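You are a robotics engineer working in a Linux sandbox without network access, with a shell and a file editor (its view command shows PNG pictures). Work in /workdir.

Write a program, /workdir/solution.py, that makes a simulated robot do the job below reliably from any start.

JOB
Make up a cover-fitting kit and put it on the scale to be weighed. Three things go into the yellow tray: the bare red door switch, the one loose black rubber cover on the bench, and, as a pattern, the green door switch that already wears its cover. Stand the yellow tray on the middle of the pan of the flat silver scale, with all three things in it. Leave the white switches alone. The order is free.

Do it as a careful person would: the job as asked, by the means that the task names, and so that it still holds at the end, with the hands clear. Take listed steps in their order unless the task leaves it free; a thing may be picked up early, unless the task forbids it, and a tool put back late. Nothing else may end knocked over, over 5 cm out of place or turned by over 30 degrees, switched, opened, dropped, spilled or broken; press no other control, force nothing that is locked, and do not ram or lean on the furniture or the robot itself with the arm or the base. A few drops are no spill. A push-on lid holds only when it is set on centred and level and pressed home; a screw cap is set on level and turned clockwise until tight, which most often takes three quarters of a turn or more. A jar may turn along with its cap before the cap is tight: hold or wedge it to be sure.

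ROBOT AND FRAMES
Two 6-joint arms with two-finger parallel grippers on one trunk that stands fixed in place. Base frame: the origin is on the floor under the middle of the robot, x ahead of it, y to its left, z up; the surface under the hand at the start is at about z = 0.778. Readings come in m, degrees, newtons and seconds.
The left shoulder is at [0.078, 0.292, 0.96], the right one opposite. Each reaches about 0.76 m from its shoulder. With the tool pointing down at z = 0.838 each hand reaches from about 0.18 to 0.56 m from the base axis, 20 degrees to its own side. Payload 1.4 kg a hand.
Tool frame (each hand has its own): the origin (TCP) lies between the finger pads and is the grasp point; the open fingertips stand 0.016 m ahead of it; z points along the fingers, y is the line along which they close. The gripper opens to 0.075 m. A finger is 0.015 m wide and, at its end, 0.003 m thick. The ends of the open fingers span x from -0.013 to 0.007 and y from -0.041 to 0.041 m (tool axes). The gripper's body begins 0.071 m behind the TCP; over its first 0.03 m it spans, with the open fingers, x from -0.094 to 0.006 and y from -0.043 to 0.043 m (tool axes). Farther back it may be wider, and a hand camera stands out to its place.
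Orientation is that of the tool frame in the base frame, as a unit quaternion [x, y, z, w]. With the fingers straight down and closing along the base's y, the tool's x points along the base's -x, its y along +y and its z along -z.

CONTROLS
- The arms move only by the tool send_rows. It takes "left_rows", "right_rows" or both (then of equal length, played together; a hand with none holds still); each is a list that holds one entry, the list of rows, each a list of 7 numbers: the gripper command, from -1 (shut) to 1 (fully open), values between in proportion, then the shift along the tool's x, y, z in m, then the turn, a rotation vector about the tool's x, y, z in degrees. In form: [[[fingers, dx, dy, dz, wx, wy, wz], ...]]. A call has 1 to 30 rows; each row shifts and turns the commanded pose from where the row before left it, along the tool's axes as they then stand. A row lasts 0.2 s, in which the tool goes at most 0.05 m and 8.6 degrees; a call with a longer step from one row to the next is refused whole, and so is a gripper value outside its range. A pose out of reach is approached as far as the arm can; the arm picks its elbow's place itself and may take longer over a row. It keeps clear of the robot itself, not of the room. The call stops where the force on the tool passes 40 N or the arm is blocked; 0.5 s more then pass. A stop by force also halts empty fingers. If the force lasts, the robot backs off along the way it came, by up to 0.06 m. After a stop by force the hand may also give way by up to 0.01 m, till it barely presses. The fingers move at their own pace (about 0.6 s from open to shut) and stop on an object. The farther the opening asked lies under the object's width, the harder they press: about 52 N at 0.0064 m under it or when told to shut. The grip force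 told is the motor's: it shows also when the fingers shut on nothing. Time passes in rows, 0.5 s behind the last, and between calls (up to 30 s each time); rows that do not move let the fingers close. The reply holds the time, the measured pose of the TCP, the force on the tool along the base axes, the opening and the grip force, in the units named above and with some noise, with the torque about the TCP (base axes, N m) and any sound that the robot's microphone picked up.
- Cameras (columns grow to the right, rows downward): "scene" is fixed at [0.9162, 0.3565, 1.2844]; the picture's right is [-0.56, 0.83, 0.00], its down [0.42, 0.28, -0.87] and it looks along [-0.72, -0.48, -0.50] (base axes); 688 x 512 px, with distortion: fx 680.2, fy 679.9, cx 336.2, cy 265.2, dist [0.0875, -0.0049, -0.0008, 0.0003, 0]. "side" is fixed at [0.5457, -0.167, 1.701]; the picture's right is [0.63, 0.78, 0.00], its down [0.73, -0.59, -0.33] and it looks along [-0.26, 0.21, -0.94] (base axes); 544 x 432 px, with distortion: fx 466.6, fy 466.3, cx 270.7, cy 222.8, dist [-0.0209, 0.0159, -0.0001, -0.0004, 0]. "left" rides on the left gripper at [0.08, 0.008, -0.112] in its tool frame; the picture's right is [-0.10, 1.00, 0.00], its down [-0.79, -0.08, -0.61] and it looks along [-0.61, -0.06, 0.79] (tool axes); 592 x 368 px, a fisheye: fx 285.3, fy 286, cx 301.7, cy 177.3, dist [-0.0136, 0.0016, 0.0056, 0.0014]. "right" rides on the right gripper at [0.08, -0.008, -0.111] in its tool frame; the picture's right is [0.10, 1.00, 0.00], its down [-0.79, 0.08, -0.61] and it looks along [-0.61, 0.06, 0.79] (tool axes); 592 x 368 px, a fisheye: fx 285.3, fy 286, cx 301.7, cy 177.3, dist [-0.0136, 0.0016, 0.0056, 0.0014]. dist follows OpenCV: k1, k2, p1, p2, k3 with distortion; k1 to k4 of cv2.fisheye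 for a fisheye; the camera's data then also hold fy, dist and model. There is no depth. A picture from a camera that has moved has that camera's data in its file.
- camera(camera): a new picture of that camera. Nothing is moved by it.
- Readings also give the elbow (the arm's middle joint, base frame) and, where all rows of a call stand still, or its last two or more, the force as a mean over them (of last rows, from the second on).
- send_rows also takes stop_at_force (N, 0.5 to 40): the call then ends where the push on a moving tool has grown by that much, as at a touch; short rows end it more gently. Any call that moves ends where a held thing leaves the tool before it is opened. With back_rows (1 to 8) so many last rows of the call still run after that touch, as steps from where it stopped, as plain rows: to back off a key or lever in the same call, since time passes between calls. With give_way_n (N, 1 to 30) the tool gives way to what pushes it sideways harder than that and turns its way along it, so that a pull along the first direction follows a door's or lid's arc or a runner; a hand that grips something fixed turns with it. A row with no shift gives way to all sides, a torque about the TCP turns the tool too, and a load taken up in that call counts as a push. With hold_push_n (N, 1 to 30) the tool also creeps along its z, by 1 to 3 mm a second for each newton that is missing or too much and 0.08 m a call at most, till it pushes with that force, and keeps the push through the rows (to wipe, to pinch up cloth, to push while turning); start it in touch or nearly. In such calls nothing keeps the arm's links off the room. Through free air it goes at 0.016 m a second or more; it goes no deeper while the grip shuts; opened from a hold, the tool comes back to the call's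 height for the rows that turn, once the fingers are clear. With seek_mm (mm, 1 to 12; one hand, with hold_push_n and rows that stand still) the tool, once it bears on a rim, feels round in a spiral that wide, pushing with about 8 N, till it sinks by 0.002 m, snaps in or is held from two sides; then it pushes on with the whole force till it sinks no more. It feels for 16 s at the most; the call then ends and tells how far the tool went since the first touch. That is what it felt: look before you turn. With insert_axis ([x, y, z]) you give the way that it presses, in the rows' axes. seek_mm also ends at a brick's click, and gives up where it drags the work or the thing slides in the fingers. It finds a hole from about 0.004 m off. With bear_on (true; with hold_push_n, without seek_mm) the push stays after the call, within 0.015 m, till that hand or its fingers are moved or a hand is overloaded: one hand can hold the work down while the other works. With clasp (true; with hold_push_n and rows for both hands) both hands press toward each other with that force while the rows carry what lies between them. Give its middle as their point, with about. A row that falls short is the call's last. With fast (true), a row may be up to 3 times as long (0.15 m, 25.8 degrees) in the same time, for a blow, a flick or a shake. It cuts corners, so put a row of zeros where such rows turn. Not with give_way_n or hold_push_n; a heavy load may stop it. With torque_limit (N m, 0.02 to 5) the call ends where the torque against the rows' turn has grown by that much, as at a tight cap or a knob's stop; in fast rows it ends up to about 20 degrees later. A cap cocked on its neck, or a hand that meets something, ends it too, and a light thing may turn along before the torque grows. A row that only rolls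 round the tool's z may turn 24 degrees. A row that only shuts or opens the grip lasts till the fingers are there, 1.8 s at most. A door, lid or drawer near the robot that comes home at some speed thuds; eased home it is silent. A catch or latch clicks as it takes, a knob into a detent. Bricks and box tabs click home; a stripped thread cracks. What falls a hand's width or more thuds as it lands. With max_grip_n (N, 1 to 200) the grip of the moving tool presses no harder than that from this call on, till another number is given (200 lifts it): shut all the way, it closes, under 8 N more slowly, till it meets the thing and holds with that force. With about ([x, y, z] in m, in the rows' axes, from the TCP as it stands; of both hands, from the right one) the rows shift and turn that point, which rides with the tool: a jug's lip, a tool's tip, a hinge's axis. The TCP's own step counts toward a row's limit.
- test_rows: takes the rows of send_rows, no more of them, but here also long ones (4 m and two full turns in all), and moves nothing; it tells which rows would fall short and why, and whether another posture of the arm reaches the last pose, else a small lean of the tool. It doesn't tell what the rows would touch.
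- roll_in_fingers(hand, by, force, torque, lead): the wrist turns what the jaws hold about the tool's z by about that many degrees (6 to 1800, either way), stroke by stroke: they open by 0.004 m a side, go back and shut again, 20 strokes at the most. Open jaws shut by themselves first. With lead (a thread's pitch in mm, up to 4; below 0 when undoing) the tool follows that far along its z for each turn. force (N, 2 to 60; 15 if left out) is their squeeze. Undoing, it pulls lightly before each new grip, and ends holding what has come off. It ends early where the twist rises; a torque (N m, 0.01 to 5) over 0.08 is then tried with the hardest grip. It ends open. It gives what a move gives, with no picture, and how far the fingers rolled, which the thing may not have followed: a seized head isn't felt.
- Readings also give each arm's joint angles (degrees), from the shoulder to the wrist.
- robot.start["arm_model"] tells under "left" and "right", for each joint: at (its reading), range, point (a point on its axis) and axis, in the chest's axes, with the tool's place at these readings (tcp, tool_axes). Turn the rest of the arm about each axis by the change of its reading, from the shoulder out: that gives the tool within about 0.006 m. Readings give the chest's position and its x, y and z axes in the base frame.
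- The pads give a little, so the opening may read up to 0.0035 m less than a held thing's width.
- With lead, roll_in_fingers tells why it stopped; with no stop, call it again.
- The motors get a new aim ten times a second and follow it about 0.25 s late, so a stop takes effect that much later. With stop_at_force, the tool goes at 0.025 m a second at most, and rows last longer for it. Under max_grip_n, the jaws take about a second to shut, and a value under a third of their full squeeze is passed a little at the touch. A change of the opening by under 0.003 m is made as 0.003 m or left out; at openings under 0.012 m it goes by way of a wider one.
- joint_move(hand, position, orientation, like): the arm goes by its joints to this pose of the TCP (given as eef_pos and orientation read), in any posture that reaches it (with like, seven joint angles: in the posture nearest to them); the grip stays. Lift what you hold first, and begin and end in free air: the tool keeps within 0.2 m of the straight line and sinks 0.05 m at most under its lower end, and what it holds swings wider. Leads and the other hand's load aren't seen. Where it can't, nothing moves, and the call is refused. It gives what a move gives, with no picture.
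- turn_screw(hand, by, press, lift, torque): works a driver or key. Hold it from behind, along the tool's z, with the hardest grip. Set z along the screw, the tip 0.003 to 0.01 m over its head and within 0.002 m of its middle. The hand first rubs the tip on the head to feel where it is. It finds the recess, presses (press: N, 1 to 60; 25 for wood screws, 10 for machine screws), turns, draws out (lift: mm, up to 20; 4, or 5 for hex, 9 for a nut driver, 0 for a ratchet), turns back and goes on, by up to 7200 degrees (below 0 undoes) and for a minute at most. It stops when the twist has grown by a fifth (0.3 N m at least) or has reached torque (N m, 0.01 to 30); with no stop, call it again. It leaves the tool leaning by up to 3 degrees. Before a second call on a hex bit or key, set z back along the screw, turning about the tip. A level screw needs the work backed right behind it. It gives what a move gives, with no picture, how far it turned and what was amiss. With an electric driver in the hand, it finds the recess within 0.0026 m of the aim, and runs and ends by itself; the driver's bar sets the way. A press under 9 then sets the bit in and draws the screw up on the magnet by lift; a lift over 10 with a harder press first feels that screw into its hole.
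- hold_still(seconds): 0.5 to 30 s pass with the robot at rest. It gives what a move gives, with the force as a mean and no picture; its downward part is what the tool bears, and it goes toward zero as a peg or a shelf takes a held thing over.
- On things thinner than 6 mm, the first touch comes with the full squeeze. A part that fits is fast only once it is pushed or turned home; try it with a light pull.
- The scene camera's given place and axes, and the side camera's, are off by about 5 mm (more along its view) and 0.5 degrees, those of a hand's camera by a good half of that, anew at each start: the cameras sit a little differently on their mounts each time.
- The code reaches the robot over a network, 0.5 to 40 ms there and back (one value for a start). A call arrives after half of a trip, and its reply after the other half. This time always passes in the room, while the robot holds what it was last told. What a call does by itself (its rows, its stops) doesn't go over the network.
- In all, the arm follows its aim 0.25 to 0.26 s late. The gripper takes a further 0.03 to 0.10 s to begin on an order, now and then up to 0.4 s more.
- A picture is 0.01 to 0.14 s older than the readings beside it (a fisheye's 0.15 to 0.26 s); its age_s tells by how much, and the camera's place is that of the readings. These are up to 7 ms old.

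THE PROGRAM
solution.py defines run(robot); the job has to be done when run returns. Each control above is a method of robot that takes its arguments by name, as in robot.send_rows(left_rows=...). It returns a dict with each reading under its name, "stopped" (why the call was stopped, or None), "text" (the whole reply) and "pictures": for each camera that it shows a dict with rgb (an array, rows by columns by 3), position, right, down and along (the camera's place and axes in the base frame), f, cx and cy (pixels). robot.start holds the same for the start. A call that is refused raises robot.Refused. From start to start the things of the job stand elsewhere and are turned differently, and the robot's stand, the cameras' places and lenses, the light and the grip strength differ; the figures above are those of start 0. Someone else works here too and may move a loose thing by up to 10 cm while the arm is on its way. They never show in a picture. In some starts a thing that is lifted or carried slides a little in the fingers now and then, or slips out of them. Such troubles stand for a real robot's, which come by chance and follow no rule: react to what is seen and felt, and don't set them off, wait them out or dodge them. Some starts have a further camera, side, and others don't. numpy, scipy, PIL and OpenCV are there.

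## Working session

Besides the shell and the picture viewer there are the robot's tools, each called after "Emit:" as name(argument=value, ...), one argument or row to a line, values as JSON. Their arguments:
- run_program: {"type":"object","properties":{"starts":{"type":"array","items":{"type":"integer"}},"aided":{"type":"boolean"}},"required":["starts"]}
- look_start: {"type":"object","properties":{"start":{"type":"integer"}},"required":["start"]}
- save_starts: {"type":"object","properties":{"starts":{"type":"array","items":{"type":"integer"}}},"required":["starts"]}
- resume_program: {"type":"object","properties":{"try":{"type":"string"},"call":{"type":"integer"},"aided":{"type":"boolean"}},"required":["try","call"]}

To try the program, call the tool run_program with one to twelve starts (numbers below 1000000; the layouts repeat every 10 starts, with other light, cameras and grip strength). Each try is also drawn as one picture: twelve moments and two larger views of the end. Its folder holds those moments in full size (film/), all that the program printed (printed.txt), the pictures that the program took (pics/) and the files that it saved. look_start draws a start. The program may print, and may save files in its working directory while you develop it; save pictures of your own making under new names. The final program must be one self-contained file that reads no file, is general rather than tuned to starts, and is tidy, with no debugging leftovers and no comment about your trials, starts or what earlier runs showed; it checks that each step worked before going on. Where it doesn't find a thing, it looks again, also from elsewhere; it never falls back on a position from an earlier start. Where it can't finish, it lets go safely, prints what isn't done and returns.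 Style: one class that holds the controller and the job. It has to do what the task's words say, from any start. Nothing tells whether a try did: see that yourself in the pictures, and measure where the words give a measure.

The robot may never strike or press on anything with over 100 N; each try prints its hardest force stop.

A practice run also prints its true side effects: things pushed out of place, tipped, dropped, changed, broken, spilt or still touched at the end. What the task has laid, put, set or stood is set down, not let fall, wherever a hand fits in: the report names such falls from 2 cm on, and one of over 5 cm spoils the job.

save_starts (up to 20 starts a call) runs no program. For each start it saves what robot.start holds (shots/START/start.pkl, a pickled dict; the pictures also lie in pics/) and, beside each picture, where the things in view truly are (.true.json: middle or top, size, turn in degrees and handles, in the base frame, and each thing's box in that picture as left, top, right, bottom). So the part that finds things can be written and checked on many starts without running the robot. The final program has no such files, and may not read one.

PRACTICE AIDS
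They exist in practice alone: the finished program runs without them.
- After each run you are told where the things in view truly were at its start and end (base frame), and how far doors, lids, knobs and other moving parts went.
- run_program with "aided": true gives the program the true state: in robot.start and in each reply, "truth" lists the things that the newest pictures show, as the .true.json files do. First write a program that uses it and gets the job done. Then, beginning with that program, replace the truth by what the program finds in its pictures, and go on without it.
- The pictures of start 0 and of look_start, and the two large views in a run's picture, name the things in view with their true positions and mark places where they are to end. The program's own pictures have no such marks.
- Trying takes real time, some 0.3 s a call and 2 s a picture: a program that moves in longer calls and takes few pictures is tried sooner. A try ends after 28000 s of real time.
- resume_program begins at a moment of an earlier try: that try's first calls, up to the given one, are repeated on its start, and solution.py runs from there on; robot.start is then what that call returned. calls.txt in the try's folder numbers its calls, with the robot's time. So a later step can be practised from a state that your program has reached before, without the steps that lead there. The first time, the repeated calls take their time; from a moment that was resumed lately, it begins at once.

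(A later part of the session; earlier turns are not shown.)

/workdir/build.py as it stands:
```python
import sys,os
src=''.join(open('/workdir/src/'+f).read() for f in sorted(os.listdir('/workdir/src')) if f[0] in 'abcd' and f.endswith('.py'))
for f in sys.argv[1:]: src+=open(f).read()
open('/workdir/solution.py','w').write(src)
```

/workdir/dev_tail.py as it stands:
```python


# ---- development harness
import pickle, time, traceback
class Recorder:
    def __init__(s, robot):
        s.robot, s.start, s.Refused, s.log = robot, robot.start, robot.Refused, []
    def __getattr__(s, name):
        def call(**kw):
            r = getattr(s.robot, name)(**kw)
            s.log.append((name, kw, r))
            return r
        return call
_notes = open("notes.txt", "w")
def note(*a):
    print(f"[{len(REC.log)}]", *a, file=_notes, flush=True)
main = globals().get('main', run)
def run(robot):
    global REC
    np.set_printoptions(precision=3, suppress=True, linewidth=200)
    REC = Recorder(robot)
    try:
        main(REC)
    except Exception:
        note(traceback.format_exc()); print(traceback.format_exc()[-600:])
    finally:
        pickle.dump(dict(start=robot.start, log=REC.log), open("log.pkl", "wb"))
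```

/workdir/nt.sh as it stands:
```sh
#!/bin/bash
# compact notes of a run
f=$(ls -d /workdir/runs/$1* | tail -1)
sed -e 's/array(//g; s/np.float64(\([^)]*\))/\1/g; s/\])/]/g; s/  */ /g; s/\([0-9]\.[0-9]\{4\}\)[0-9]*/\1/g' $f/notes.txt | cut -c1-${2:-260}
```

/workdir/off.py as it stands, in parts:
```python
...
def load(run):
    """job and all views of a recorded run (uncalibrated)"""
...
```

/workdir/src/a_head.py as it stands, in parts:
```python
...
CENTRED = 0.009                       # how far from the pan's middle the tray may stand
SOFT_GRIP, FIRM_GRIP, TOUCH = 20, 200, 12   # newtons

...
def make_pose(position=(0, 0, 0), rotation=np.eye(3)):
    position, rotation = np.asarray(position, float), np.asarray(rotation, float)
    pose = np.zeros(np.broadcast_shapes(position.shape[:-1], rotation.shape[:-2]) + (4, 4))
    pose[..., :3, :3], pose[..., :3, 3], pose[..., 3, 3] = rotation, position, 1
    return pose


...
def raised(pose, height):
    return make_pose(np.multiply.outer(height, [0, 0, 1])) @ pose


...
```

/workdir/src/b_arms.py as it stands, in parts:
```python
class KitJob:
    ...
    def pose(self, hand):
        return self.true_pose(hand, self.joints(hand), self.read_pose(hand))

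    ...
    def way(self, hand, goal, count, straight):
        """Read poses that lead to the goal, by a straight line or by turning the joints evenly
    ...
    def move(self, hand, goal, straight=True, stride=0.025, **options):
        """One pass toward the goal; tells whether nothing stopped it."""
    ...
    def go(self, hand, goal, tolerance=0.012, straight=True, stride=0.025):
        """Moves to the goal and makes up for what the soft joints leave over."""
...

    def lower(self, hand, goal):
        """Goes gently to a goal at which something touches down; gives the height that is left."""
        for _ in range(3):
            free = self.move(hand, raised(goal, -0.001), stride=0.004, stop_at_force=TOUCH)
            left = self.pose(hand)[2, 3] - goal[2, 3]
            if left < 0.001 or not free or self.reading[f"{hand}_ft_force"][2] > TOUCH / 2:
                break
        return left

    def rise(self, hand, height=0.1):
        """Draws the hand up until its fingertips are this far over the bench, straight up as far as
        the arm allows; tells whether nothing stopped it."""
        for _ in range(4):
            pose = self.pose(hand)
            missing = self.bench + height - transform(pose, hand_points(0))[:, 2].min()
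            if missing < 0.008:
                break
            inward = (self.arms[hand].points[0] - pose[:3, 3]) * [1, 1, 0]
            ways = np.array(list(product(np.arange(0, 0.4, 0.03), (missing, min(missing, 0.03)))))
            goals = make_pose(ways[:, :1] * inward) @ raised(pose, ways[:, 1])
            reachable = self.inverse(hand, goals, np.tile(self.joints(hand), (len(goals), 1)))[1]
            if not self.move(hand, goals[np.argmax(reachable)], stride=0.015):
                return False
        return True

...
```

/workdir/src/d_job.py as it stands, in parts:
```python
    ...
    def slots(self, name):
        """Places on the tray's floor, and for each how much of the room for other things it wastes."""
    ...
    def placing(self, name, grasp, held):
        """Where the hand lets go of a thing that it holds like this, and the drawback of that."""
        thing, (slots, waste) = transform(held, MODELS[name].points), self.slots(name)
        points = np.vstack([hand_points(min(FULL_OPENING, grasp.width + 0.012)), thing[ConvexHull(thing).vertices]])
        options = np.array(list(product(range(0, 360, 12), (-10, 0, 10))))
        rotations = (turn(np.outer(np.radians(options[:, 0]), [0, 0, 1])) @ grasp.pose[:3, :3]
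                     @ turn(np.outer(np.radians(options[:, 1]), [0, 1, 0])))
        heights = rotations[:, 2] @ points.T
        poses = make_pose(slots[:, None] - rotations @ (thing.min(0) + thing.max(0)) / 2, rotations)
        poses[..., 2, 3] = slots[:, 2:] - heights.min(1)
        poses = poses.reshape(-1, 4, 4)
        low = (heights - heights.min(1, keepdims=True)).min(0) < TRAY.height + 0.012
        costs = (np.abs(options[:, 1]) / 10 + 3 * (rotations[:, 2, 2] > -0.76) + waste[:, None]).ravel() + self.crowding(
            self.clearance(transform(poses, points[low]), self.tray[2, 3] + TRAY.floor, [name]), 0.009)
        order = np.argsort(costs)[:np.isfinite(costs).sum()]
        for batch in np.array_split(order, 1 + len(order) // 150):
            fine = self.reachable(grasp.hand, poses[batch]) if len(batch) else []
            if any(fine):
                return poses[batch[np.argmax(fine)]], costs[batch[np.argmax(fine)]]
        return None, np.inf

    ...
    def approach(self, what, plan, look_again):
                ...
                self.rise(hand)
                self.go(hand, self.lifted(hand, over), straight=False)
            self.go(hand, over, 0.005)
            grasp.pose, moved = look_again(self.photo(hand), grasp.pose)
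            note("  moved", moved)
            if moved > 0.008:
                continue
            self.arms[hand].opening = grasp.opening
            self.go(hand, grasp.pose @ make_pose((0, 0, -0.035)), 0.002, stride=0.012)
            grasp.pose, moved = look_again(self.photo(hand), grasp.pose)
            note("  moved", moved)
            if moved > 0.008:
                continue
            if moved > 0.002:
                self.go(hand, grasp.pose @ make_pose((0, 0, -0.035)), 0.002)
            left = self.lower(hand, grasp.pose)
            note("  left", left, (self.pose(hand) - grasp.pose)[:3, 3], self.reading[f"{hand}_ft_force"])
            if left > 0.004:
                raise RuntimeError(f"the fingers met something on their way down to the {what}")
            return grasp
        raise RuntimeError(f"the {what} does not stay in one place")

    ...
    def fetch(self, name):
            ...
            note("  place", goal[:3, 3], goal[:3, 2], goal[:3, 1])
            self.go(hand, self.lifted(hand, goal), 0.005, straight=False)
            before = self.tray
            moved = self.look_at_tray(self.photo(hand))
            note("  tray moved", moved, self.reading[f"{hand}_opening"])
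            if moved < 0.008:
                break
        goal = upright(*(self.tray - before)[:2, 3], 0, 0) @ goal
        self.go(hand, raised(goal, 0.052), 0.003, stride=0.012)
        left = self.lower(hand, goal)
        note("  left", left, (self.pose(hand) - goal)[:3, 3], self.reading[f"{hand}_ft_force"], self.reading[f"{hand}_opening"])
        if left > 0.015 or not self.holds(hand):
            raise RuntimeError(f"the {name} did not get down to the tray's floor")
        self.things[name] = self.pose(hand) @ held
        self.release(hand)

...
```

```bash
cd /workdir; export OMP_NUM_THREADS=1; ./nt.sh 005 200 | grep -v ' fit '; cat > q.py <<'E'
import sys,pickle,glob,numpy as np
np.set_printoptions(precision=3,suppress=True,linewidth=200)
D=pickle.load(open(sorted(glob.glob(f'/workdir/runs/{sys.argv[1]}*/log.pkl'))[-1],'rb'))
for a in sys.argv[2:]:
    lo,hi=(map(int,a.split('-')) if '-' in a else (int(a),int(a)))
    for k in range(lo,hi+1):
        n,kw,r=D['log'][k-1]
        if n=='camera': print(k,'camera',kw);continue
        h='left' if 'left_rows' in kw else 'right'
        rows=np.array(kw.get(h+'_rows',[[[0]*7]])[0])
        print(k,h,len(rows),'sum',rows[:,1:].sum(0).round(4),{x:y for x,y in kw.items() if 'rows' not in x},'t',r['time_s'],'pos',r[h+'_eef_pos'],'F',r[h+'_ft_force'],'open',r[h+'_opening'],r['stopped'])
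E
python q.py 005 78-84 132-141 237-241
```

```text
[34] calibration [0.458 0.076 0.774] [0, 2, 3, 4, 5, 6, 7, 8, 9, 10, 11, 12, 13, 14, 15] 0.5655
[34] stock ('tray', ([0.46 , 0.078, 0.779], 88, 0.2)) ('scale', ([ 0.432, -0.138, 0.778], 0, 0.0)) ('red switch', ([0.575, 0.048, 0.786], -90, 86.3)) ('green switch', ([0.342, 0.088, 0.787], -89, 82.4
[34] grasp tray right [ 0.453 -0.006 0.814] [ 0.171 -0.009 -0.985] [ 0.041 0.999 -0.002] 0.7
[37] moved 0.0018
[40] moved 0.0026
[43] left 0.0009 [0.002 0.002 0.001] [-0.8, -0.1, 0.7]
[44] shut 0.0023
[47] in hand ([-0. , 0. , -0.001], [ 2.147, -1.012, -2.558])
[53] in hand ([-0.001, -0. , 0.001], [-0.994, 0.6 , 0.785])
[55] left 0.0009 [-3.0, 0.3, 2.2]
[64] stock ('tray', ([ 0.448, -0.134, 0.794], 91, 0.3)) ('scale', ([ 0.432, -0.139, 0.778], 0, 0.0)) ('red switch', ([0.575, 0.048, 0.786], -90, 86.3)) ('green switch', ([0.342, 0.088, 0.787], -89, 82
[64] grasp red switch left [0.561 0.048 0.795] [ 0.423 0.003 -0.906] [-0.007 1. 0. ] 1.2
[70] moved 0.0024
[74] moved 0.0019
[75] left 5.3710e-05 [-0.004 0.001 0. ] [-8.2, 3.1, 1.5]
[76] shut 0.0441 17.4
[78] place [ 0.422 -0.113 0.814] [ 0.423 -0.003 -0.906] [ 0.007 1. -0. ]
[80] tray moved 0.0012 0.0441
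[82] left 0.0328 [-0.001 0.003 0.033] [-6.4, 9.3, -1.0] 0.0441
[82] Setback with the red switch: the red switch did not get down to the tray's floor.
[121] stock ('tray', ([ 0.447, -0.135, 0.797], 92, 1.1)) ('scale', ([ 0.43 , -0.137, 0.778], 0, 0.0)) ('red switch', ([0.588, 0.074, 0.786], 100, 86.3)) ('green switch', ([0.341, 0.087, 0.787], -89, 8
[121] grasp red switch left [0.588 0.072 0.795] [ 0.531 0.217 -0.819] [-0.378 0.926 0. ] 5.5
[127] moved 0.0692
[127] grasp red switch left [0.576 0.049 0.795] [ 0.544 0.183 -0.819] [-0.319 0.948 0. ] 2.8
[129] moved 0.0024
[134] moved 0.0025
[139] left 0.0261 [-0.014 -0.002 0.026] [-1.8, 1.4, 0.1]
[139] Setback with the red switch: the fingers met something on their way down to the red switch.
[141] grasp green switch right [0.329 0.087 0.794] [ 0.087 0.002 -0.996] [-0.024 1. 0. ] 0.0
[145] moved 0.0018
[147] moved 0.0008
[149] left 0.0009 [-0.001 0.001 0.001] [-3.5, -4.4, 2.4]
[150] shut 0.0493 20.8
[152] place [ 0.422 -0.156 0.818] [ 0.085 0.019 -0.996] [-0.215 0.977 -0. ]
[154] tray moved 0.0037 0.0493
[158] left -0.0021 [-0.001 -0.001 -0.002] [-2.6, -0.7, 0.8] 0.0493
[167] stock ('tray', ([ 0.448, -0.135, 0.795], 91, 1.8)) ('scale', ([ 0.432, -0.141, 0.778], 0, 0.0)) ('red switch', ([0.59 , 0.055, 0.786], -73, 86.3)) ('green switch', ([ 0.434, -0.153, 0.807], -77,
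[167] grasp rubber cover right [0.271 0.057 0.794] [-0.034 0.08 -0.996] [-0.919 -0.394 0. ] 0.0
[171] moved 0.0016
[173] moved 0.0022
[177] left 0.0016 [0.001 0.001 0.002] [2.7, 3.0, 5.3]
[178] shut 0.022 20.7
[180] place [ 0.441 -0.085 0.816] [ 0.015 -0.086 -0.996] [0.985 0.172 0. ]
[184] tray moved 0.0010 0.022
[188] left -0.0003 [ 0.001 -0. -0. ] [0.5, 0.6, 2.6] 0.022
[197] stock ('tray', ([ 0.444, -0.135, 0.795], 92, 1.5)) ('scale', ([ 0.432, -0.141, 0.778], 0, 0.0)) ('red switch', ([0.59 , 0.055, 0.786], -73, 86.3)) ('green switch', ([ 0.43 , -0.153, 0.807], -76,
[231] stock ('tray', ([ 0.443, -0.134, 0.797], 92, 1.5)) ('scale', ([ 0.43 , -0.138, 0.778], -1, 0.0)) ('red switch', ([0.591, 0.054, 0.786], -75, 86.3)) ('green switch', ([ 0.43 , -0.153, 0.809], -76
[231] grasp red switch left [0.577 0.05 0.795] [ 0.483 0.129 -0.866] [-0.258 0.966 0. ] 1.9
[235] moved 0.0027
[238] moved 0.0036
[240] left 0.0270 [-0.017 -0.003 0.027] [2.8, -2.6, 0.4]
[240] Setback with the red switch: the fingers met something on their way down to the red switch.
[276] stock ('tray', ([ 0.442, -0.134, 0.797], 92, 1.1)) ('scale', ([ 0.43 , -0.139, 0.778], 0, 0.0)) ('red switch', ([0.591, 0.054, 0.786], -73, 86.3)) ('green switch', ([ 0.429, -0.153, 0.809], -76,
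[276] grasp red switch right [0.575 0.049 0.794] [ 0.614 0.191 -0.766] [-0.297 0.955 0. ] 3.8
[280] moved 0.0020
[283] moved 0.0018
[286] left 0.0039 [0.003 0.003 0.004] [-2.5, -1.7, -0.3]
[287] shut 0.0441 18.8
[289] place [ 0.461 -0.158 0.82 ] [ 0.638 -0.077 -0.766] [0.12 0.993 0. ]
[292] tray moved 0.0044 0.0441
[295] left 0.0006 [ 0.001 -0.002 0.001] [-0.3, 0.3, 1.6] 0.0441
[304] stock ('tray', ([ 0.444, -0.135, 0.795], 92, 0.7)) ('scale', ([ 0.432, -0.141, 0.778], 0, 0.0)) ('red switch', ([ 0.477, -0.161, 0.806], -96, 86.3)) ('green switch', ([ 0.431, -0.153, 0.807], -7
78 left 2 sum [-0.006  0.    -0.012  0.     0.002  0.   ] {} t 129.9 pos [0.5566, 0.0452, 0.8922] F [-2.7, 2.1, -0.6] open 0.0441 None
79 left 10 sum [ 0.126 -0.165 -0.052  0.104 -0.157 -0.293] {} t 134.0 pos [0.4112, -0.1135, 0.886] F [-8.5, 11.8, -2.5] open 0.0441 None
80 camera {'camera': 'left'}
81 left 3 sum [ 0.002 -0.003  0.016 -0.106 -0.511 -0.127] {} t 135.2 pos [0.4152, -0.1154, 0.8702] F [0.9, -1.5, 0.4] open 0.0441 None
82 left 15 sum [ 0.022 -0.002  0.048 -0.159 -0.147  0.118] {'stop_at_force': 12} t 136.8 pos [0.4144, -0.1138, 0.8515] F [-6.4, 9.3, -1.0] open 0.0441 stopped in row 5 (left hand): the force on the tool changed by as much as was asked; the commanded pose now lies on the row's line, as far along as the tool got
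83 left 4 sum [-0.013  0.001 -0.027 -0.002 -0.002 -0.001] {} t 138.2 pos [0.4144, -0.1145, 0.8878] F [-3.7, 6.9, -1.6] open 0.0441 None
84 left 10 sum [-0.118  0.166  0.061 -0.418  0.166  0.079] {} t 140.7 pos [0.5528, 0.0481, 0.8721] F [2.6, -2.2, -1.3] open 0.0441 None
132 left 2 sum [ 0.002  0.001  0.001 -0.116  0.137  0.058] {} t 219.8 pos [0.5551, 0.0362, 0.8287] F [-1.0, -0.2, 1.5] open 0.0711 None
133 left 2 sum [ 0.002  0.002  0.001 -0.355  0.36   0.151] {} t 220.8 pos [0.5534, 0.0373, 0.8261] F [-6.1, 3.9, 1.1] open 0.0711 None
134 camera {'camera': 'left'}
135 left 2 sum [ 0.001  0.002 -0.002 -0.085 -0.059 -0.198] {} t 222.1 pos [0.551, 0.0391, 0.8233] F [2.9, -2.7, 0.3] open 0.0711 None
136 left 2 sum [-0.002 -0.001 -0.003  0.383 -0.358 -0.365] {} t 223.0 pos [0.5511, 0.0387, 0.8218] F [3.7, -2.8, -0.1] open 0.0711 None
137 left 2 sum [-0.003 -0.    -0.004  0.154 -0.28  -0.291] {} t 224.0 pos [0.5508, 0.0389, 0.8221] F [4.3, -4.4, -1.3] open 0.0711 None
138 left 2 sum [-0.003 -0.001 -0.004  0.264 -0.263  0.048] {} t 224.9 pos [0.5508, 0.0388, 0.826] F [1.8, -1.7, -1.1] open 0.0711 None
139 left 10 sum [-0.    -0.001  0.035 -0.077 -0.309  0.157] {'stop_at_force': 12} t 226.5 pos [0.557, 0.0421, 0.8244] F [-1.8, 1.4, 0.1] open 0.0711 stopped in row 5 (left hand): the force on the tool changed by as much as was asked; the commanded pose now lies on the row's line, as far along as the tool got
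140 left 6 sum [-0.043  0.001 -0.06  -0.001 -0.     0.   ] {} t 228.3 pos [0.5553, 0.0428, 0.8897] F [-0.7, 0.1, -2.3] open 0.0711 None
141 left 2 sum [-0.005  0.    -0.007  0.002 -0.004 -0.   ] {} t 229.2 pos [0.5555, 0.0432, 0.8987] F [-1.3, 0.5, -2.3] open 0.0711 None
237 left 2 sum [-0.005  0.001 -0.002 -0.064 -0.398 -0.603] {} t 391.9 pos [0.555, 0.0359, 0.8287] F [-6.8, 4.1, 0.0] open 0.0711 None
238 camera {'camera': 'left'}
239 left 2 sum [-0.002  0.004  0.001 -0.473  0.293 -0.61 ] {} t 393.2 pos [0.5563, 0.0411, 0.8294] F [-0.4, -1.0, 0.6] open 0.0711 None
240 left 10 sum [ 0.001 -0.001  0.036  0.156 -0.004  0.293] {'stop_at_force': 12} t 394.2 pos [0.5558, 0.0422, 0.8257] F [2.8, -2.6, 0.4] open 0.0711 stopped in row 2 (left hand): the force on the tool changed by as much as was asked; the commanded pose now lies on the row's line, as far along as the tool got
241 left 4 sum [-0.015  0.001 -0.026  0.001 -0.002 -0.   ] {} t 395.6 pos [0.554, 0.043, 0.8507] F [-1.2, 1.1, -2.0] open 0.0711 None
```

```bash
cd /workdir; python - <<'E'
import re
p='src/b_arms.py';s=open(p).read()
a=s.index('    def lower(self');b=s.index('    def rise(self')
s=s[:a]+'''    def lower(self, hand, goal, up=(0, 0, 1)):
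        """Comes gently down onto a goal from the given direction, in stages that each make up for
        the error of the last; gives the height that is left where something is in the way."""
        def height(pose):
            return self.pose(hand)[2, 3] - pose[2, 3]

        for back in (0.055, 0.04, 0.026, 0.014, 0.005, 0.0):
            stage = make_pose(np.multiply(up, back)) @ goal
            for _ in range(3):
                before = height(stage)
                if before < (0.005 if back else 0.0012):
                    break
                self.move(hand, stage, stride=0.004, stop_at_force=TOUCH)
                if height(stage) > before - 0.0015 and self.reading[f"{hand}_ft_force"][2] > TOUCH / 4:
                    break
            if height(stage) > 0.005:
                break
        return height(goal)

'''+s[b:]
open(p,'w').write(s)
p='src/a_head.py';s=open(p).read()
s=s.replace("= 20, 200, 12   # newtons","= 20, 200, 22   # newtons; the joints' friction counts as touch, too")
open(p,'w').write(s)
p='src/d_job.py';s=open(p).read()
s=s.replace('''make_pose((0, 0, -0.035)), 0.002, stride=0.012)''','''make_pose((0, 0, -0.037)), 0.004, stride=0.012)''')
s=s.replace('''            if moved > 0.002:
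                self.go(hand, grasp.pose @ make_pose((0, 0, -0.035)), 0.002)
            left = self.lower(hand, grasp.pose)
''','''            left = self.lower(hand, grasp.pose, -grasp.pose[:3, 2])
''')
s=s.replace("poses[..., 2, 3] = slots[:, 2:] - heights.min(1)","poses[..., 2, 3] = slots[:, 2:] - heights.min(1) + 0.002")
s=s.replace("self.go(hand, raised(goal, 0.052), 0.003, stride=0.012)","self.go(hand, raised(goal, 0.054), 0.004, stride=0.012)")
open(p,'w').write(s)
E
python build.py dev_tail.py
```

```text
(no output)
```

Emit:
run_program(
  starts=[0,1,2],
  aided=true,
)

```text
start 0: the program ran to its end; ended at 464 s after 296 calls; force stops 0; side effects: none; picture: runs/006_start0/film.png
truly, at the start (base frame, m): red master switch middle [0.572, 0.046, 0.788], turned -90.0 degrees; yellow rework tray middle [0.457, 0.075, 0.802], turned -92.0 degrees; new rubber cover middle [0.268, 0.062, 0.786], turned 112.0 degrees; green master switch middle [0.341, 0.086, 0.789], turned -90.0 degrees; parts scale pan top [0.448, -0.14, 0.796], turned -90.0 degrees; parts scale tare button middle [0.344, -0.195, 0.797], slid to -0.0 (shut 0.0, open 0.002); cover's boot middle [0.273, 0.049, 0.796], slid to 0.0 (shut 0.0, open 0.004); rubber cover middle [0.324, 0.086, 0.789], turned -90.0 degrees; parts scale middle [0.43, -0.14, 0.787], turned -90.0 degrees; cover's boot middle [0.554, 0.165, 0.791], slid to 0.0 (shut 0.0, open 0.004); rubber cover middle [0.564, 0.151, 0.791], turned -90.0 degrees; covered door switch middle [0.581, 0.151, 0.791], turned -90.0 degrees; switch plunger middle [0.552, 0.06, 0.789], slid to 0.0 (shut 0.0, open 0.001); rubber cover middle [0.609, 0.143, 0.791], turned -90.0 degrees; covered door switch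 middle [0.626, 0.143, 0.791], turned -90.0 degrees; bare door switch middle [0.554, 0.432, 0.798], turned -52.0 degrees
truly, at the end (base frame, m): red master switch middle [0.447, -0.112, 0.808], turned -175.0 degrees; yellow rework tray middle [0.443, -0.144, 0.818], turned -91.0 degrees; new rubber cover middle [0.413, -0.138, 0.808], turned -20.0 degrees; green master switch middle [0.44, -0.168, 0.811], turned 42.0 degrees; parts scale pan top [0.448, -0.14, 0.796], turned -90.0 degrees; parts scale tare button middle [0.344, -0.195, 0.797], slid to -0.0 (shut 0.0, open 0.002); cover's boot middle [0.448, -0.197, 0.811], slid to 0.0 (shut 0.0, open 0.004); cover's boot middle [0.4, -0.134, 0.818], slid to 0.0 (shut 0.0, open 0.004); rubber cover middle [0.452, -0.18, 0.811], turned 42.0 degrees; parts scale middle [0.43, -0.14, 0.787], turned -90.0 degrees; bare door switch middle [0.554, 0.432, 0.798], turned -52.0 degrees; switch plunger middle [0.459, -0.091, 0.809], slid to 0.0 (shut 0.0, open 0.001); bare door switch middle [0.575, 0.449, 0.788], turned 169.0 degrees; bare door switch middle [0.599, 0.358, 0.788], turned -33.0 degrees; bare door switch middle [0.598, 0.399, 0.805], turned -63.0 degrees; bare door switch middle [0.587, 0.483, 0.788], turned 75.0 degrees
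truly, parts that move: parts scale tare button slides from 0 (shut) to 2 (open) mm: -0 at the start, -0 to -0 on the way, -0 at the end; cover's boot slides from 0 (shut) to 4 (open) mm: 0 at the start, 0 to 0 on the way, 0 at the end; switch plunger slides from 0 (shut) to 1 (open) mm: 0 at the start, 0 to 0 on the way, 0 at the end; tester's power switch turns from 0 (shut) to 90 (open) degrees: 90 at the start, 90 to 90 on the way, 90 at the end; switch plunger slides from 0 (shut) to 8 (open) mm: 0.1 at the start, 0 to 0.1 on the way, 0.1 at the end; tester's air valve turns from 0 (shut) to 90 (open) degrees: 90 at the start, 90 to 90 on the way, 90 at the end; count reset button slides from 0 (shut) to 4 (open) mm: -0 at the start, -0 to -0 on the way, -0 at the end; start button slides from 0 (shut) to 4 (open) mm: -0 at the start, -0 to -0 on the way, -0 at the end
Setback with the green switch: there is no room for the green switch in the tray.
The tray stands on the middle of the pan with all three things in it.

start 1: the program ran to its end; ended at 259 s after 164 calls; force stops 0; side effects: none; picture: runs/006_start1/film.png
truly, at the start (base frame, m): red master switch middle [0.572, -0.004, 0.788], turned -90.0 degrees; yellow rework tray middle [0.469, 0.097, 0.802], turned 89.0 degrees; new rubber cover middle [0.302, -0.049, 0.786], turned -4.0 degrees; green master switch middle [0.341, 0.036, 0.789], turned -90.0 degrees; parts scale pan top [0.448, -0.19, 0.796], turned -90.0 degrees; cover's boot middle [0.288, -0.048, 0.796], slid to 0.0 (shut 0.0, open 0.004); rubber cover middle [0.324, 0.036, 0.789], turned -90.0 degrees; parts scale tare button middle [0.344, -0.245, 0.797], slid to -0.0 (shut 0.0, open 0.002); parts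 scale middle [0.43, -0.19, 0.787], turned -90.0 degrees; rubber cover middle [0.564, 0.101, 0.791], turned -90.0 degrees; covered door switch middle [0.581, 0.101, 0.791], turned -90.0 degrees; switch plunger middle [0.552, 0.01, 0.789], slid to 0.0 (shut 0.0, open 0.001); cover's boot middle [0.599, 0.107, 0.791], slid to 0.0 (shut 0.0, open 0.004); rubber cover middle [0.609, 0.093, 0.791], turned -90.0 degrees; covered door switch middle [0.626, 0.093, 0.791], turned -90.0 degrees; bare door switch middle [0.555, 0.381, 0.798], turned -52.0 degrees
truly, at the end (base frame, m): red master switch middle [0.449, -0.135, 0.808], turned -9.0 degrees; yellow rework tray middle [0.446, -0.185, 0.818], turned 90.0 degrees; new rubber cover middle [0.468, -0.215, 0.808], turned -100.0 degrees; green master switch middle [0.436, -0.206, 0.811], turned -102.0 degrees; parts scale pan top [0.448, -0.19, 0.796], turned -90.0 degrees; parts scale tare button middle [0.344, -0.245, 0.797], slid to -0.0 (shut 0.0, open 0.002); rubber cover middle [0.419, -0.202, 0.811], turned -102.0 degrees; cover's boot middle [0.412, -0.186, 0.811], slid to 0.0 (shut 0.0, open 0.004); parts scale middle [0.43, -0.19, 0.787], turned -90.0 degrees; cover's boot middle [0.47, -0.202, 0.818], slid to 0.0 (shut 0.0, open 0.004); switch plunger middle [0.432, -0.152, 0.809], slid to 0.0 (shut 0.0, open 0.001); bare door switch middle [0.555, 0.381, 0.798], turned -52.0 degrees; bare door switch middle [0.575, 0.398, 0.788], turned 169.0 degrees; bare door switch middle [0.587, 0.432, 0.788], turned 75.0 degrees; bare door switch middle [0.598, 0.349, 0.805], turned -63.0 degrees; bare door switch middle [0.592, 0.419, 0.802], turned -103.0 degrees
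truly, parts that move: cover's boot slides from 0 (shut) to 4 (open) mm: 0 at the start, 0 to 0 on the way, 0 at the end; parts scale tare button slides from 0 (shut) to 2 (open) mm: -0 at the start, -0 to -0 on the way, -0 at the end; switch plunger slides from 0 (shut) to 1 (open) mm: 0 at the start, 0 to 0 on the way, 0 at the end; switch plunger slides from 0 (shut) to 8 (open) mm: 0.1 at the start, 0 to 0.1 on the way, 0.1 at the end; tester's air valve turns from 0 (shut) to 90 (open) degrees: 90 at the start, 90 to 90 on the way, 90 at the end; count reset button slides from 0 (shut) to 4 (open) mm: -0 at the start, -0 to -0 on the way, -0 at the end; start button slides from 0 (shut) to 4 (open) mm: -0 at the start, -0 to -0 on the way, -0 at the end
The tray stands on the middle of the pan with all three things in it.

start 2: the program ran to its end; ended at 862 s after 567 calls; force stops 0; side effects: none; picture: runs/006_start2/film.png
truly, at the start (base frame, m): red master switch middle [0.622, 0.046, 0.788], turned -90.0 degrees; yellow rework tray middle [0.49, 0.06, 0.8], turned -90.0 degrees; new rubber cover middle [0.336, 0.07, 0.786], turned -104.0 degrees; green master switch middle [0.391, 0.086, 0.789], turned -90.0 degrees; parts scale pan top [0.498, -0.14, 0.796], turned -90.0 degrees; cover's boot middle [0.339, 0.083, 0.796], slid to 0.0 (shut 0.0, open 0.004); rubber cover middle [0.374, 0.086, 0.789], turned -90.0 degrees; parts scale tare button middle [0.394, -0.195, 0.797], slid to -0.0 (shut 0.0, open 0.002); parts scale middle [0.48, -0.14, 0.787], turned -90.0 degrees; switch plunger middle [0.602, 0.06, 0.789], slid to 0.0 (shut 0.0, open 0.001); rubber cover middle [0.614, 0.151, 0.791], turned -90.0 degrees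; covered door switch middle [0.631, 0.151, 0.791], turned -90.0 degrees
truly, at the end (base frame, m): red master switch middle [0.512, -0.178, 0.808], turned -113.0 degrees; yellow rework tray middle [0.488, -0.137, 0.818], turned -92.0 degrees; new rubber cover middle [0.491, -0.091, 0.808], turned -92.0 degrees; green master switch middle [0.475, -0.159, 0.811], turned -103.0 degrees; parts scale pan top [0.498, -0.14, 0.796], turned -90.0 degrees; parts scale tare button middle [0.394, -0.195, 0.797], slid to -0.0 (shut 0.0, open 0.002); rubber cover middle [0.458, -0.155, 0.811], turned -103.0 degrees; switch plunger middle [0.499, -0.157, 0.809], slid to 0.0 (shut 0.0, open 0.001); parts scale middle [0.48, -0.14, 0.787], turned -90.0 degrees; bare door switch middle [0.605, 0.431, 0.798], turned -52.0 degrees; cover's boot middle [0.492, -0.077, 0.818], slid to 0.0 (shut 0.0, open 0.004); bare door switch middle [0.625, 0.448, 0.788], turned 169.0 degrees; switch plunger middle [0.649, 0.417, 0.81], slid to 0.0 (shut 0.0, open 0.008); bare door switch middle [0.649, 0.358, 0.788], turned -33.0 degrees; bare door switch middle [0.637, 0.482, 0.788], turned 75.0 degrees; bare door switch middle [0.648, 0.399, 0.805], turned -63.0 degrees
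truly, parts that move: cover's boot slides from 0 (shut) to 4 (open) mm: 0 at the start, 0 to 0 on the way, 0 at the end; parts scale tare button slides from 0 (shut) to 2 (open) mm: -0 at the start, -0 to -0 on the way, -0 at the end; switch plunger slides from 0 (shut) to 1 (open) mm: 0 at the start, 0 to 0 on the way, 0 at the end; switch plunger slides from 0 (shut) to 8 (open) mm: 0 at the start, 0 to 0.1 on the way, 0 at the end; count reset button slides from 0 (shut) to 4 (open) mm: -0 at the start, -0 to -0 on the way, -0 at the end; start button slides from 0 (shut) to 4 (open) mm: -0 at the start, -0 to -0 on the way, -0 at the end; tester's air valve turns from 0 (shut) to 90 (open) degrees: 90 at the start, 90 to 90 on the way, 90 at the end; tester's power switch turns from 0 (shut) to 90 (open) degrees: 90 at the start, 90 to 90 on the way, 90 at the end
Setback with the tray: the right hand cannot reach where it has to go.
Setback with the tray: the right hand cannot reach where it has to go.
Setback with the red switch: there is no way to take the red switch.
Setback with the red switch: the red switch is not where it was.
Setback with the red switch: the left hand cannot reach where it has to go.
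The tray stands on the middle of the pan with all three things in it.
```

```bash
cd /workdir; for s in 0 2; do ./nt.sh 006_start$s 190 | grep -v ' fit '; echo; done
```

```text
[34] calibration [0.457 0.076 0.777] [0, 2, 3, 4, 5, 6, 7, 8, 9, 10, 11, 12, 13, 14, 15] 0.5747
[34] stock ('tray', ([0.461, 0.078, 0.779], 88, 0.1)) ('scale', ([ 0.428, -0.137, 0.778], 0, 0.0)) ('red switch', ([0.575, 0.048, 0.786], -90, 86.3)) ('green switch', ([0.343, 0.088, 0.787],
[34] grasp tray right [ 0.454 -0.005 0.814] [ 0.173 -0.009 -0.985] [ 0.043 0.999 -0.002] 0.7
[37] moved 0.0017
[41] moved 0.0025
[46] left 0.0005 [0. 0. 0.001] [0.5, 1.7, 1.5]
[47] shut 0.0023
[50] in hand ([-0.002, 0. , 0.002], [ 0.041, -0.334, -0.62 ])
[56] in hand ([ 0.002, -0. , -0.001], [ 0.461, 0.501, -0.234])
[62] left 0.0021 [-0.3, -0.1, 5.7]
[71] stock ('tray', ([ 0.441, -0.135, 0.795], 91, 0.0)) ('scale', ([ 0.432, -0.139, 0.778], 0, 0.0)) ('red switch', ([0.575, 0.048, 0.786], -90, 86.3)) ('green switch', ([0.343, 0.088, 0.787
[71] grasp tray right [ 0.382 -0.137 0.83 ] [ 0. 0. -1.] [-1. -0.015 -0. ] 0.0
[74] moved 0.0008
[76] moved 0.0009
[80] left -0.0016 [-0.001 -0.001 -0.002] [-3.8, -1.4, 0.7]
[81] shut 0.0023
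[84] in hand ([0.001, 0. , 0.001], [ 0.032, -1.347, -0.506])
[88] in hand ([-0., -0., -0.], [-0.033, 0.026, 0.044])
[92] left 0.0006 [-1.6, -0.2, 1.8]
[101] stock ('tray', ([ 0.45 , -0.14 , 0.794], 90, 0.5)) ('scale', ([ 0.433, -0.142, 0.778], -1, 0.0)) ('red switch', ([0.575, 0.048, 0.786], -90, 86.3)) ('green switch', ([0.343, 0.088, 0.7
[101] grasp red switch left [0.561 0.049 0.795] [ 0.423 -0.004 -0.906] [ 0.008 1. -0. ] 1.2
[107] moved 0.0015
[110] moved 0.0030
[114] left 0.0007 [ 0.001 -0. 0.001] [-7.7, 3.5, -0.3]
[115] shut 0.0441 20.1
[116] place [ 0.453 -0.094 0.817] [ 0.037 -0.421 -0.906] [ 0.996 0.087 -0. ]
[118] tray moved 0.0013 0.0441
[128] left 0.0010 [-0. 0. 0.001] [4.8, -6.4, -0.3] 0.0441
[138] stock ('tray', ([ 0.45 , -0.14 , 0.795], 90, 0.3)) ('scale', ([ 0.433, -0.14 , 0.778], -1, 0.0)) ('red switch', ([ 0.452, -0.107, 0.806], -174, 86.3)) ('green switch', ([0.343, 0.088, 
[138] grasp green switch right [0.33 0.088 0.794] [ 0.087 0.002 -0.996] [-0.026 1. 0. ] 0.0
[142] moved 0.0018
[144] moved 0.0004
[148] left 0.0008 [-0.001 -0. 0.001] [-0.7, 0.8, 1.9]
[149] shut 0.0493 20.7
[151] place [ 0.416 -0.169 0.817] [ 0.087 0. -0.996] [-0.004 1. 0. ]
[153] tray moved 0.0191 0.0493
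[153] Setback with the green switch: there is no room for the green switch in the tray.
[163] grasp tray right [ 0.406 -0.128 0.821] [-0.011 0.002 -1. ] [ 1. 0.009 -0.011] 0.6
[166] moved 0.0168
[166] grasp tray right [ 0.393 -0.141 0.833] [-0.01 0. -1. ] [-1. -0.004 0.01 ] 0.0
[169] moved 0.0025
[171] moved 0.0003
[175] left -6.0705e-05 [ 0. 0. -0.] [-0.4, 0.4, 1.5]
[176] shut 0.0023
[179] in hand ([-0., -0., 0.], [-0.335, 0.042, -0.533])
[182] in hand ([-0., -0., 0.], [0.089, 0.372, 0.147])
[188] left 0.0028 [1.1, 0.6, 6.4]
[197] stock ('tray', ([ 0.447, -0.143, 0.795], 89, 0.6)) ('scale', ([ 0.433, -0.139, 0.778], 0, 0.0)) ('red switch', ([ 0.45 , -0.111, 0.806], -174, 86.3)) ('green switch', None) ('rubber co
[231] stock ('tray', ([ 0.446, -0.142, 0.797], 89, 0.5)) ('scale', ([ 0.43 , -0.138, 0.778], -1, 0.0)) ('red switch', ([ 0.449, -0.109, 0.809], -174, 85.6)) ('green switch', ([0.343, 0.087, 
[231] grasp green switch right [0.331 0.086 0.794] [ 0.087 0.004 -0.996] [-0.046 0.999 -0. ] 0.0
[234] moved 0.0026
[236] moved 0.0007
[240] left 0.0010 [ 0.001 -0.001 0.001] [0.2, 2.0, 2.1]
[241] shut 0.0493 20.4
[243] place [ 0.453 -0.173 0.819] [-0.059 0.064 -0.996] [-0.734 -0.679 -0. ]
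[245] tray moved 0.0050 0.0493
[252] left -0.0021 [-0.002 -0.001 -0.002] [-0.1, -0.3, 1.0] 0.0493
[261] stock ('tray', ([ 0.447, -0.142, 0.796], 89, 0.4)) ('scale', ([ 0.432, -0.139, 0.778], 0, 0.0)) ('red switch', ([ 0.45 , -0.11 , 0.807], -176, 86.3)) ('green switch', ([ 0.446, -0.167,
[261] grasp rubber cover right [0.273 0.054 0.795] [-0.133 0.315 -0.94 ] [-0.921 -0.39 0. ] 0.7
[264] moved 0.0022
[266] moved 0.0048
[272] left 0.0012 [-0. -0.001 0.001] [-1.4, -1.9, 4.6]
[273] shut 0.0217 20.8
[275] place [ 0.412 -0.134 0.825] [ 0.163 -0.06 -0.985] [0.347 0.938 0. ]
[278] tray moved 0.0037 0.0217
[285] left 2.8708e-05 [-0.001 0. 0. ] [4.6, 1.3, 0.0] 0.0217
[294] stock ('tray', ([ 0.447, -0.143, 0.795], 89, 0.9)) ('scale', ([ 0.434, -0.139, 0.778], 0, 0.0)) ('red switch', ([ 0.45 , -0.11 , 0.807], -175, 86.3)) ('green switch', ([ 0.446, -0.167,

[34] calibration [0.479 0.057 0.774] [0, 1, 2, 3, 4, 5, 7, 8, 9, 10, 11, 12, 13, 14, 15] 0.5436
[34] stock ('tray', ([0.482, 0.058, 0.779], 89, 0.7)) ('scale', ([ 0.468, -0.143, 0.778], 0, 0.0)) ('red switch', ([0.614, 0.043, 0.786], -92, 86.3)) ('green switch', ([0.382, 0.084, 0.787],
[34] grasp tray right [ 0.478 -0.026 0.814] [ 0.163 -0.007 -0.987] [ 0.014 1. -0.005] 0.7
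[37] moved 0.0037
[40] moved 0.0053
[44] left -0.0031 [-0.002 -0.002 -0.003] [-6.1, -3.8, -0.2]
[45] shut 0.0024
[47] in hand ([0.003, 0.001, 0.003], [ 2.235, -2.039, -1.433])
[47] Setback with the tray: the right hand cannot reach where it has to go.
[93] stock ('tray', ([0.485, 0.06 , 0.779], 87, 1.0)) ('scale', ([ 0.468, -0.143, 0.778], 0, 0.0)) ('red switch', ([0.616, 0.042, 0.786], -91, 86.3)) ('green switch', ([0.38 , 0.084, 0.787],
[93] grasp tray right [ 0.478 -0.024 0.814] [ 0.156 -0.005 -0.988] [0.047 0.999 0.002] 0.7
[97] moved 0.0056
[100] moved 0.0022
[104] left -0.0007 [-0.001 -0. -0.001] [-0.3, -0.6, 1.3]
[105] shut 0.0024
[107] in hand ([ 0.003, 0.001, -0.001], [ 2.758, -2.065, -2.219])
[107] Setback with the tray: the right hand cannot reach where it has to go.
[120] Setback with the red switch: there is no way to take the red switch.
[154] stock ('tray', ([0.488, 0.061, 0.78 ], 89, 1.8)) ('scale', ([ 0.469, -0.142, 0.778], -1, 0.0)) ('red switch', ([0.615, 0.043, 0.786], -91, 86.3)) ('green switch', ([0.38 , 0.084, 0.787
[154] grasp red switch left [0.599 0.043 0.795] [ 0.573 -0.013 -0.819] [ 0.023 1. -0. ] 2.8
[159] Setback with the red switch: the red switch is not where it was.
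[161] grasp green switch left [0.368 0.084 0.794] [ 0.087 -0.001 -0.996] [0.013 1. 0. ] 0.0
[165] moved 0.0022
[167] moved 0.0020
[171] left 0.0007 [-0.001 0. 0.001] [-1.4, 0.9, 2.7]
[172] shut 0.0493 16.5
[174] place [0.462 0.043 0.801] [ 0.085 -0.017 -0.996] [ 0.195 0.981 -0. ]
[177] tray moved 0.0311 0.0493
[177] place [0.448 0.07 0.8 ] [ 0.085 -0.017 -0.996] [ 0.195 0.981 -0. ]
[179] tray moved 0.0014 0.0493
[186] left -0.0009 [-0.001 0. -0.001] [2.1, -1.4, 1.3] 0.0493
[195] stock ('tray', ([0.472, 0.088, 0.779], 88, 0.6)) ('scale', ([ 0.47 , -0.141, 0.778], 0, 0.0)) ('red switch', None) ('green switch', ([0.458, 0.067, 0.791], -103, 82.4)) ('rubber cover'
[195] grasp rubber cover left [0.327 0.075 0.794] [-0.02 -0.085 -0.996] [ 0.973 -0.231 0. ] 0.0
[199] moved 0.0006
[201] moved 0.0010
[205] left 0.0001 [-0.002 0.002 0. ] [-2.6, 3.4, 3.2]
[206] shut 0.022 17.8
[208] place [0.483 0.14 0.801] [-0.005 -0.087 -0.996] [ 0.998 -0.059 0. ]
[211] tray moved 0.0022 0.022
[217] left -0.0018 [-0.002 0.001 -0.002] [-3.7, 2.6, 0.9] 0.022
[226] stock ('tray', ([0.478, 0.09 , 0.779], 87, 0.5)) ('scale', ([ 0.471, -0.142, 0.778], -1, 0.0)) ('red switch', None) ('green switch', ([0.465, 0.067, 0.791], -102, 82.4)) ('rubber cover
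[259] stock ('tray', ([0.48 , 0.089, 0.779], 87, 0.3)) ('scale', ([ 0.468, -0.143, 0.778], 0, 0.0)) ('red switch', ([0.615, 0.042, 0.786], -92, 86.3)) ('green switch', ([0.467, 0.067, 0.791]
[259] grasp tray right [0.471 0.006 0.813] [ 0.253 -0.017 -0.967] [ 0.059 0.998 -0.002] 1.1
[263] moved 0.0018
[267] moved 0.0026
[272] left 1.7342e-05 [0. 0.001 0. ] [-2.3, -2.9, 0.8]
[273] shut 0.0024
[277] in hand ([-0.004, 0. , 0.001], [-0.258, 0.049, 0.222])
[280] in hand ([ 0.009, 0.003, -0.007], [ 1.665, -0.43 , 2.67 ])
[282] in hand ([ 0.001, 0. , -0. ], [0.089, 0.082, 0.192])
[288] left 0.0012 [0.5, -0.4, 2.8]
[297] stock ('tray', ([ 0.479, -0.141, 0.796], 87, 0.0)) ('scale', ([ 0.47 , -0.144, 0.778], -1, 0.0)) ('red switch', ([0.615, 0.042, 0.786], -92, 86.3)) ('green switch', ([ 0.464, -0.162, 0
[331] stock ('tray', ([ 0.477, -0.14 , 0.796], 87, 0.5)) ('scale', ([ 0.466, -0.144, 0.778], -2, 0.0)) ('red switch', ([0.616, 0.043, 0.786], -91, 86.3)) ('green switch', ([ 0.462, -0.161, 0
[338] stock ('tray', ([ 0.477, -0.142, 0.798], 87, 0.6)) ('scale', ([ 0.468, -0.143, 0.778], 0, 0.0)) ('red switch', ([0.616, 0.043, 0.786], -91, 86.3)) ('green switch', ([ 0.462, -0.164, 0.
[372] stock ('tray', ([ 0.479, -0.14 , 0.797], 87, 0.1)) ('scale', ([ 0.468, -0.141, 0.778], 0, 0.0)) ('red switch', ([0.616, 0.042, 0.786], -92, 86.3)) ('green switch', ([ 0.464, -0.162, 0.
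[378] stock ('tray', ([ 0.479, -0.142, 0.797], 87, 0.7)) ('scale', ([ 0.468, -0.146, 0.778], -1, 0.0)) ('red switch', ([0.616, 0.042, 0.786], -92, 86.3)) ('green switch', ([ 0.463, -0.164, 0
[412] stock ('tray', ([ 0.478, -0.139, 0.796], 87, 0.5)) ('scale', ([ 0.468, -0.141, 0.778], 0, 0.0)) ('red switch', ([0.618, 0.043, 0.786], -91, 86.3)) ('green switch', ([ 0.463, -0.161, 0.
[412] grasp red switch left [0.602 0.044 0.795] [ 0.573 -0.014 -0.819] [0.024 1. 0. ] 2.8
[416] moved 0.0030
[419] moved 0.0048
[425] left 0.0031 [ 0.001 -0.001 0.003] [1.8, -1.5, 5.3]
[426] shut 0.0441 16.8
[429] place [ 0.491 -0.166 0.821] [ 0.686 -0.17 -0.707] [0.241 0.971 0. ]
[432] tray moved 0.0031 0.0441
[432] Setback with the red switch: the left hand cannot reach where it has to go.
[481] stock ('tray', ([ 0.478, -0.139, 0.796], 87, 0.3)) ('scale', ([ 0.468, -0.141, 0.778], 0, 0.0)) ('red switch', ([0.616, 0.062, 0.786], 86, 86.3)) ('green switch', ([ 0.463, -0.161, 0.8
[481] grasp red switch left [0.616 0.062 0.795] [ 0.572 -0.044 -0.819] [0.076 0.997 0. ] 3.2
[486] moved 0.0706
[486] grasp red switch left [0.599 0.041 0.795] [ 0.573 -0.016 -0.819] [0.029 1. 0. ] 2.8
[488] moved 0.0031
[491] moved 0.0031
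[497] left 0.0031 [ 0.003 -0.001 0.003] [-12.2, 6.2, 3.6]
[498] shut 0.0437 16.3
[501] place [ 0.493 -0.173 0.82 ] [ 0.642 -0.296 -0.707] [0.418 0.908 0. ]
[504] tray moved 0.0028 0.0437
[512] left 0.0032 [ 0.001 -0.002 0.003] [-1.2, 1.2, 0.7] 0.0437
[524] stock ('tray', ([ 0.477, -0.141, 0.797], 87, 0.3)) ('scale', ([ 0.468, -0.143, 0.778], 0, 0.0)) ('red switch', ([ 0.499, -0.181, 0.809], -114, 86.3)) ('green switch', ([ 0.462, -0.162,
[558] stock ('tray', ([ 0.477, -0.141, 0.797], 87, 0.5)) ('scale', ([ 0.468, -0.141, 0.778], 0, 0.0)) ('red switch', ([ 0.5 , -0.181, 0.808], -114, 85.8)) ('green switch', ([ 0.463, -0.162, 
[565] stock ('tray', ([ 0.476, -0.142, 0.798], 87, 0.4)) ('scale', ([ 0.466, -0.143, 0.778], 0, 0.0)) ('red switch', ([ 0.499, -0.182, 0.81 ], -116, 86.3)) ('green switch', ([ 0.462, -0.163,
```

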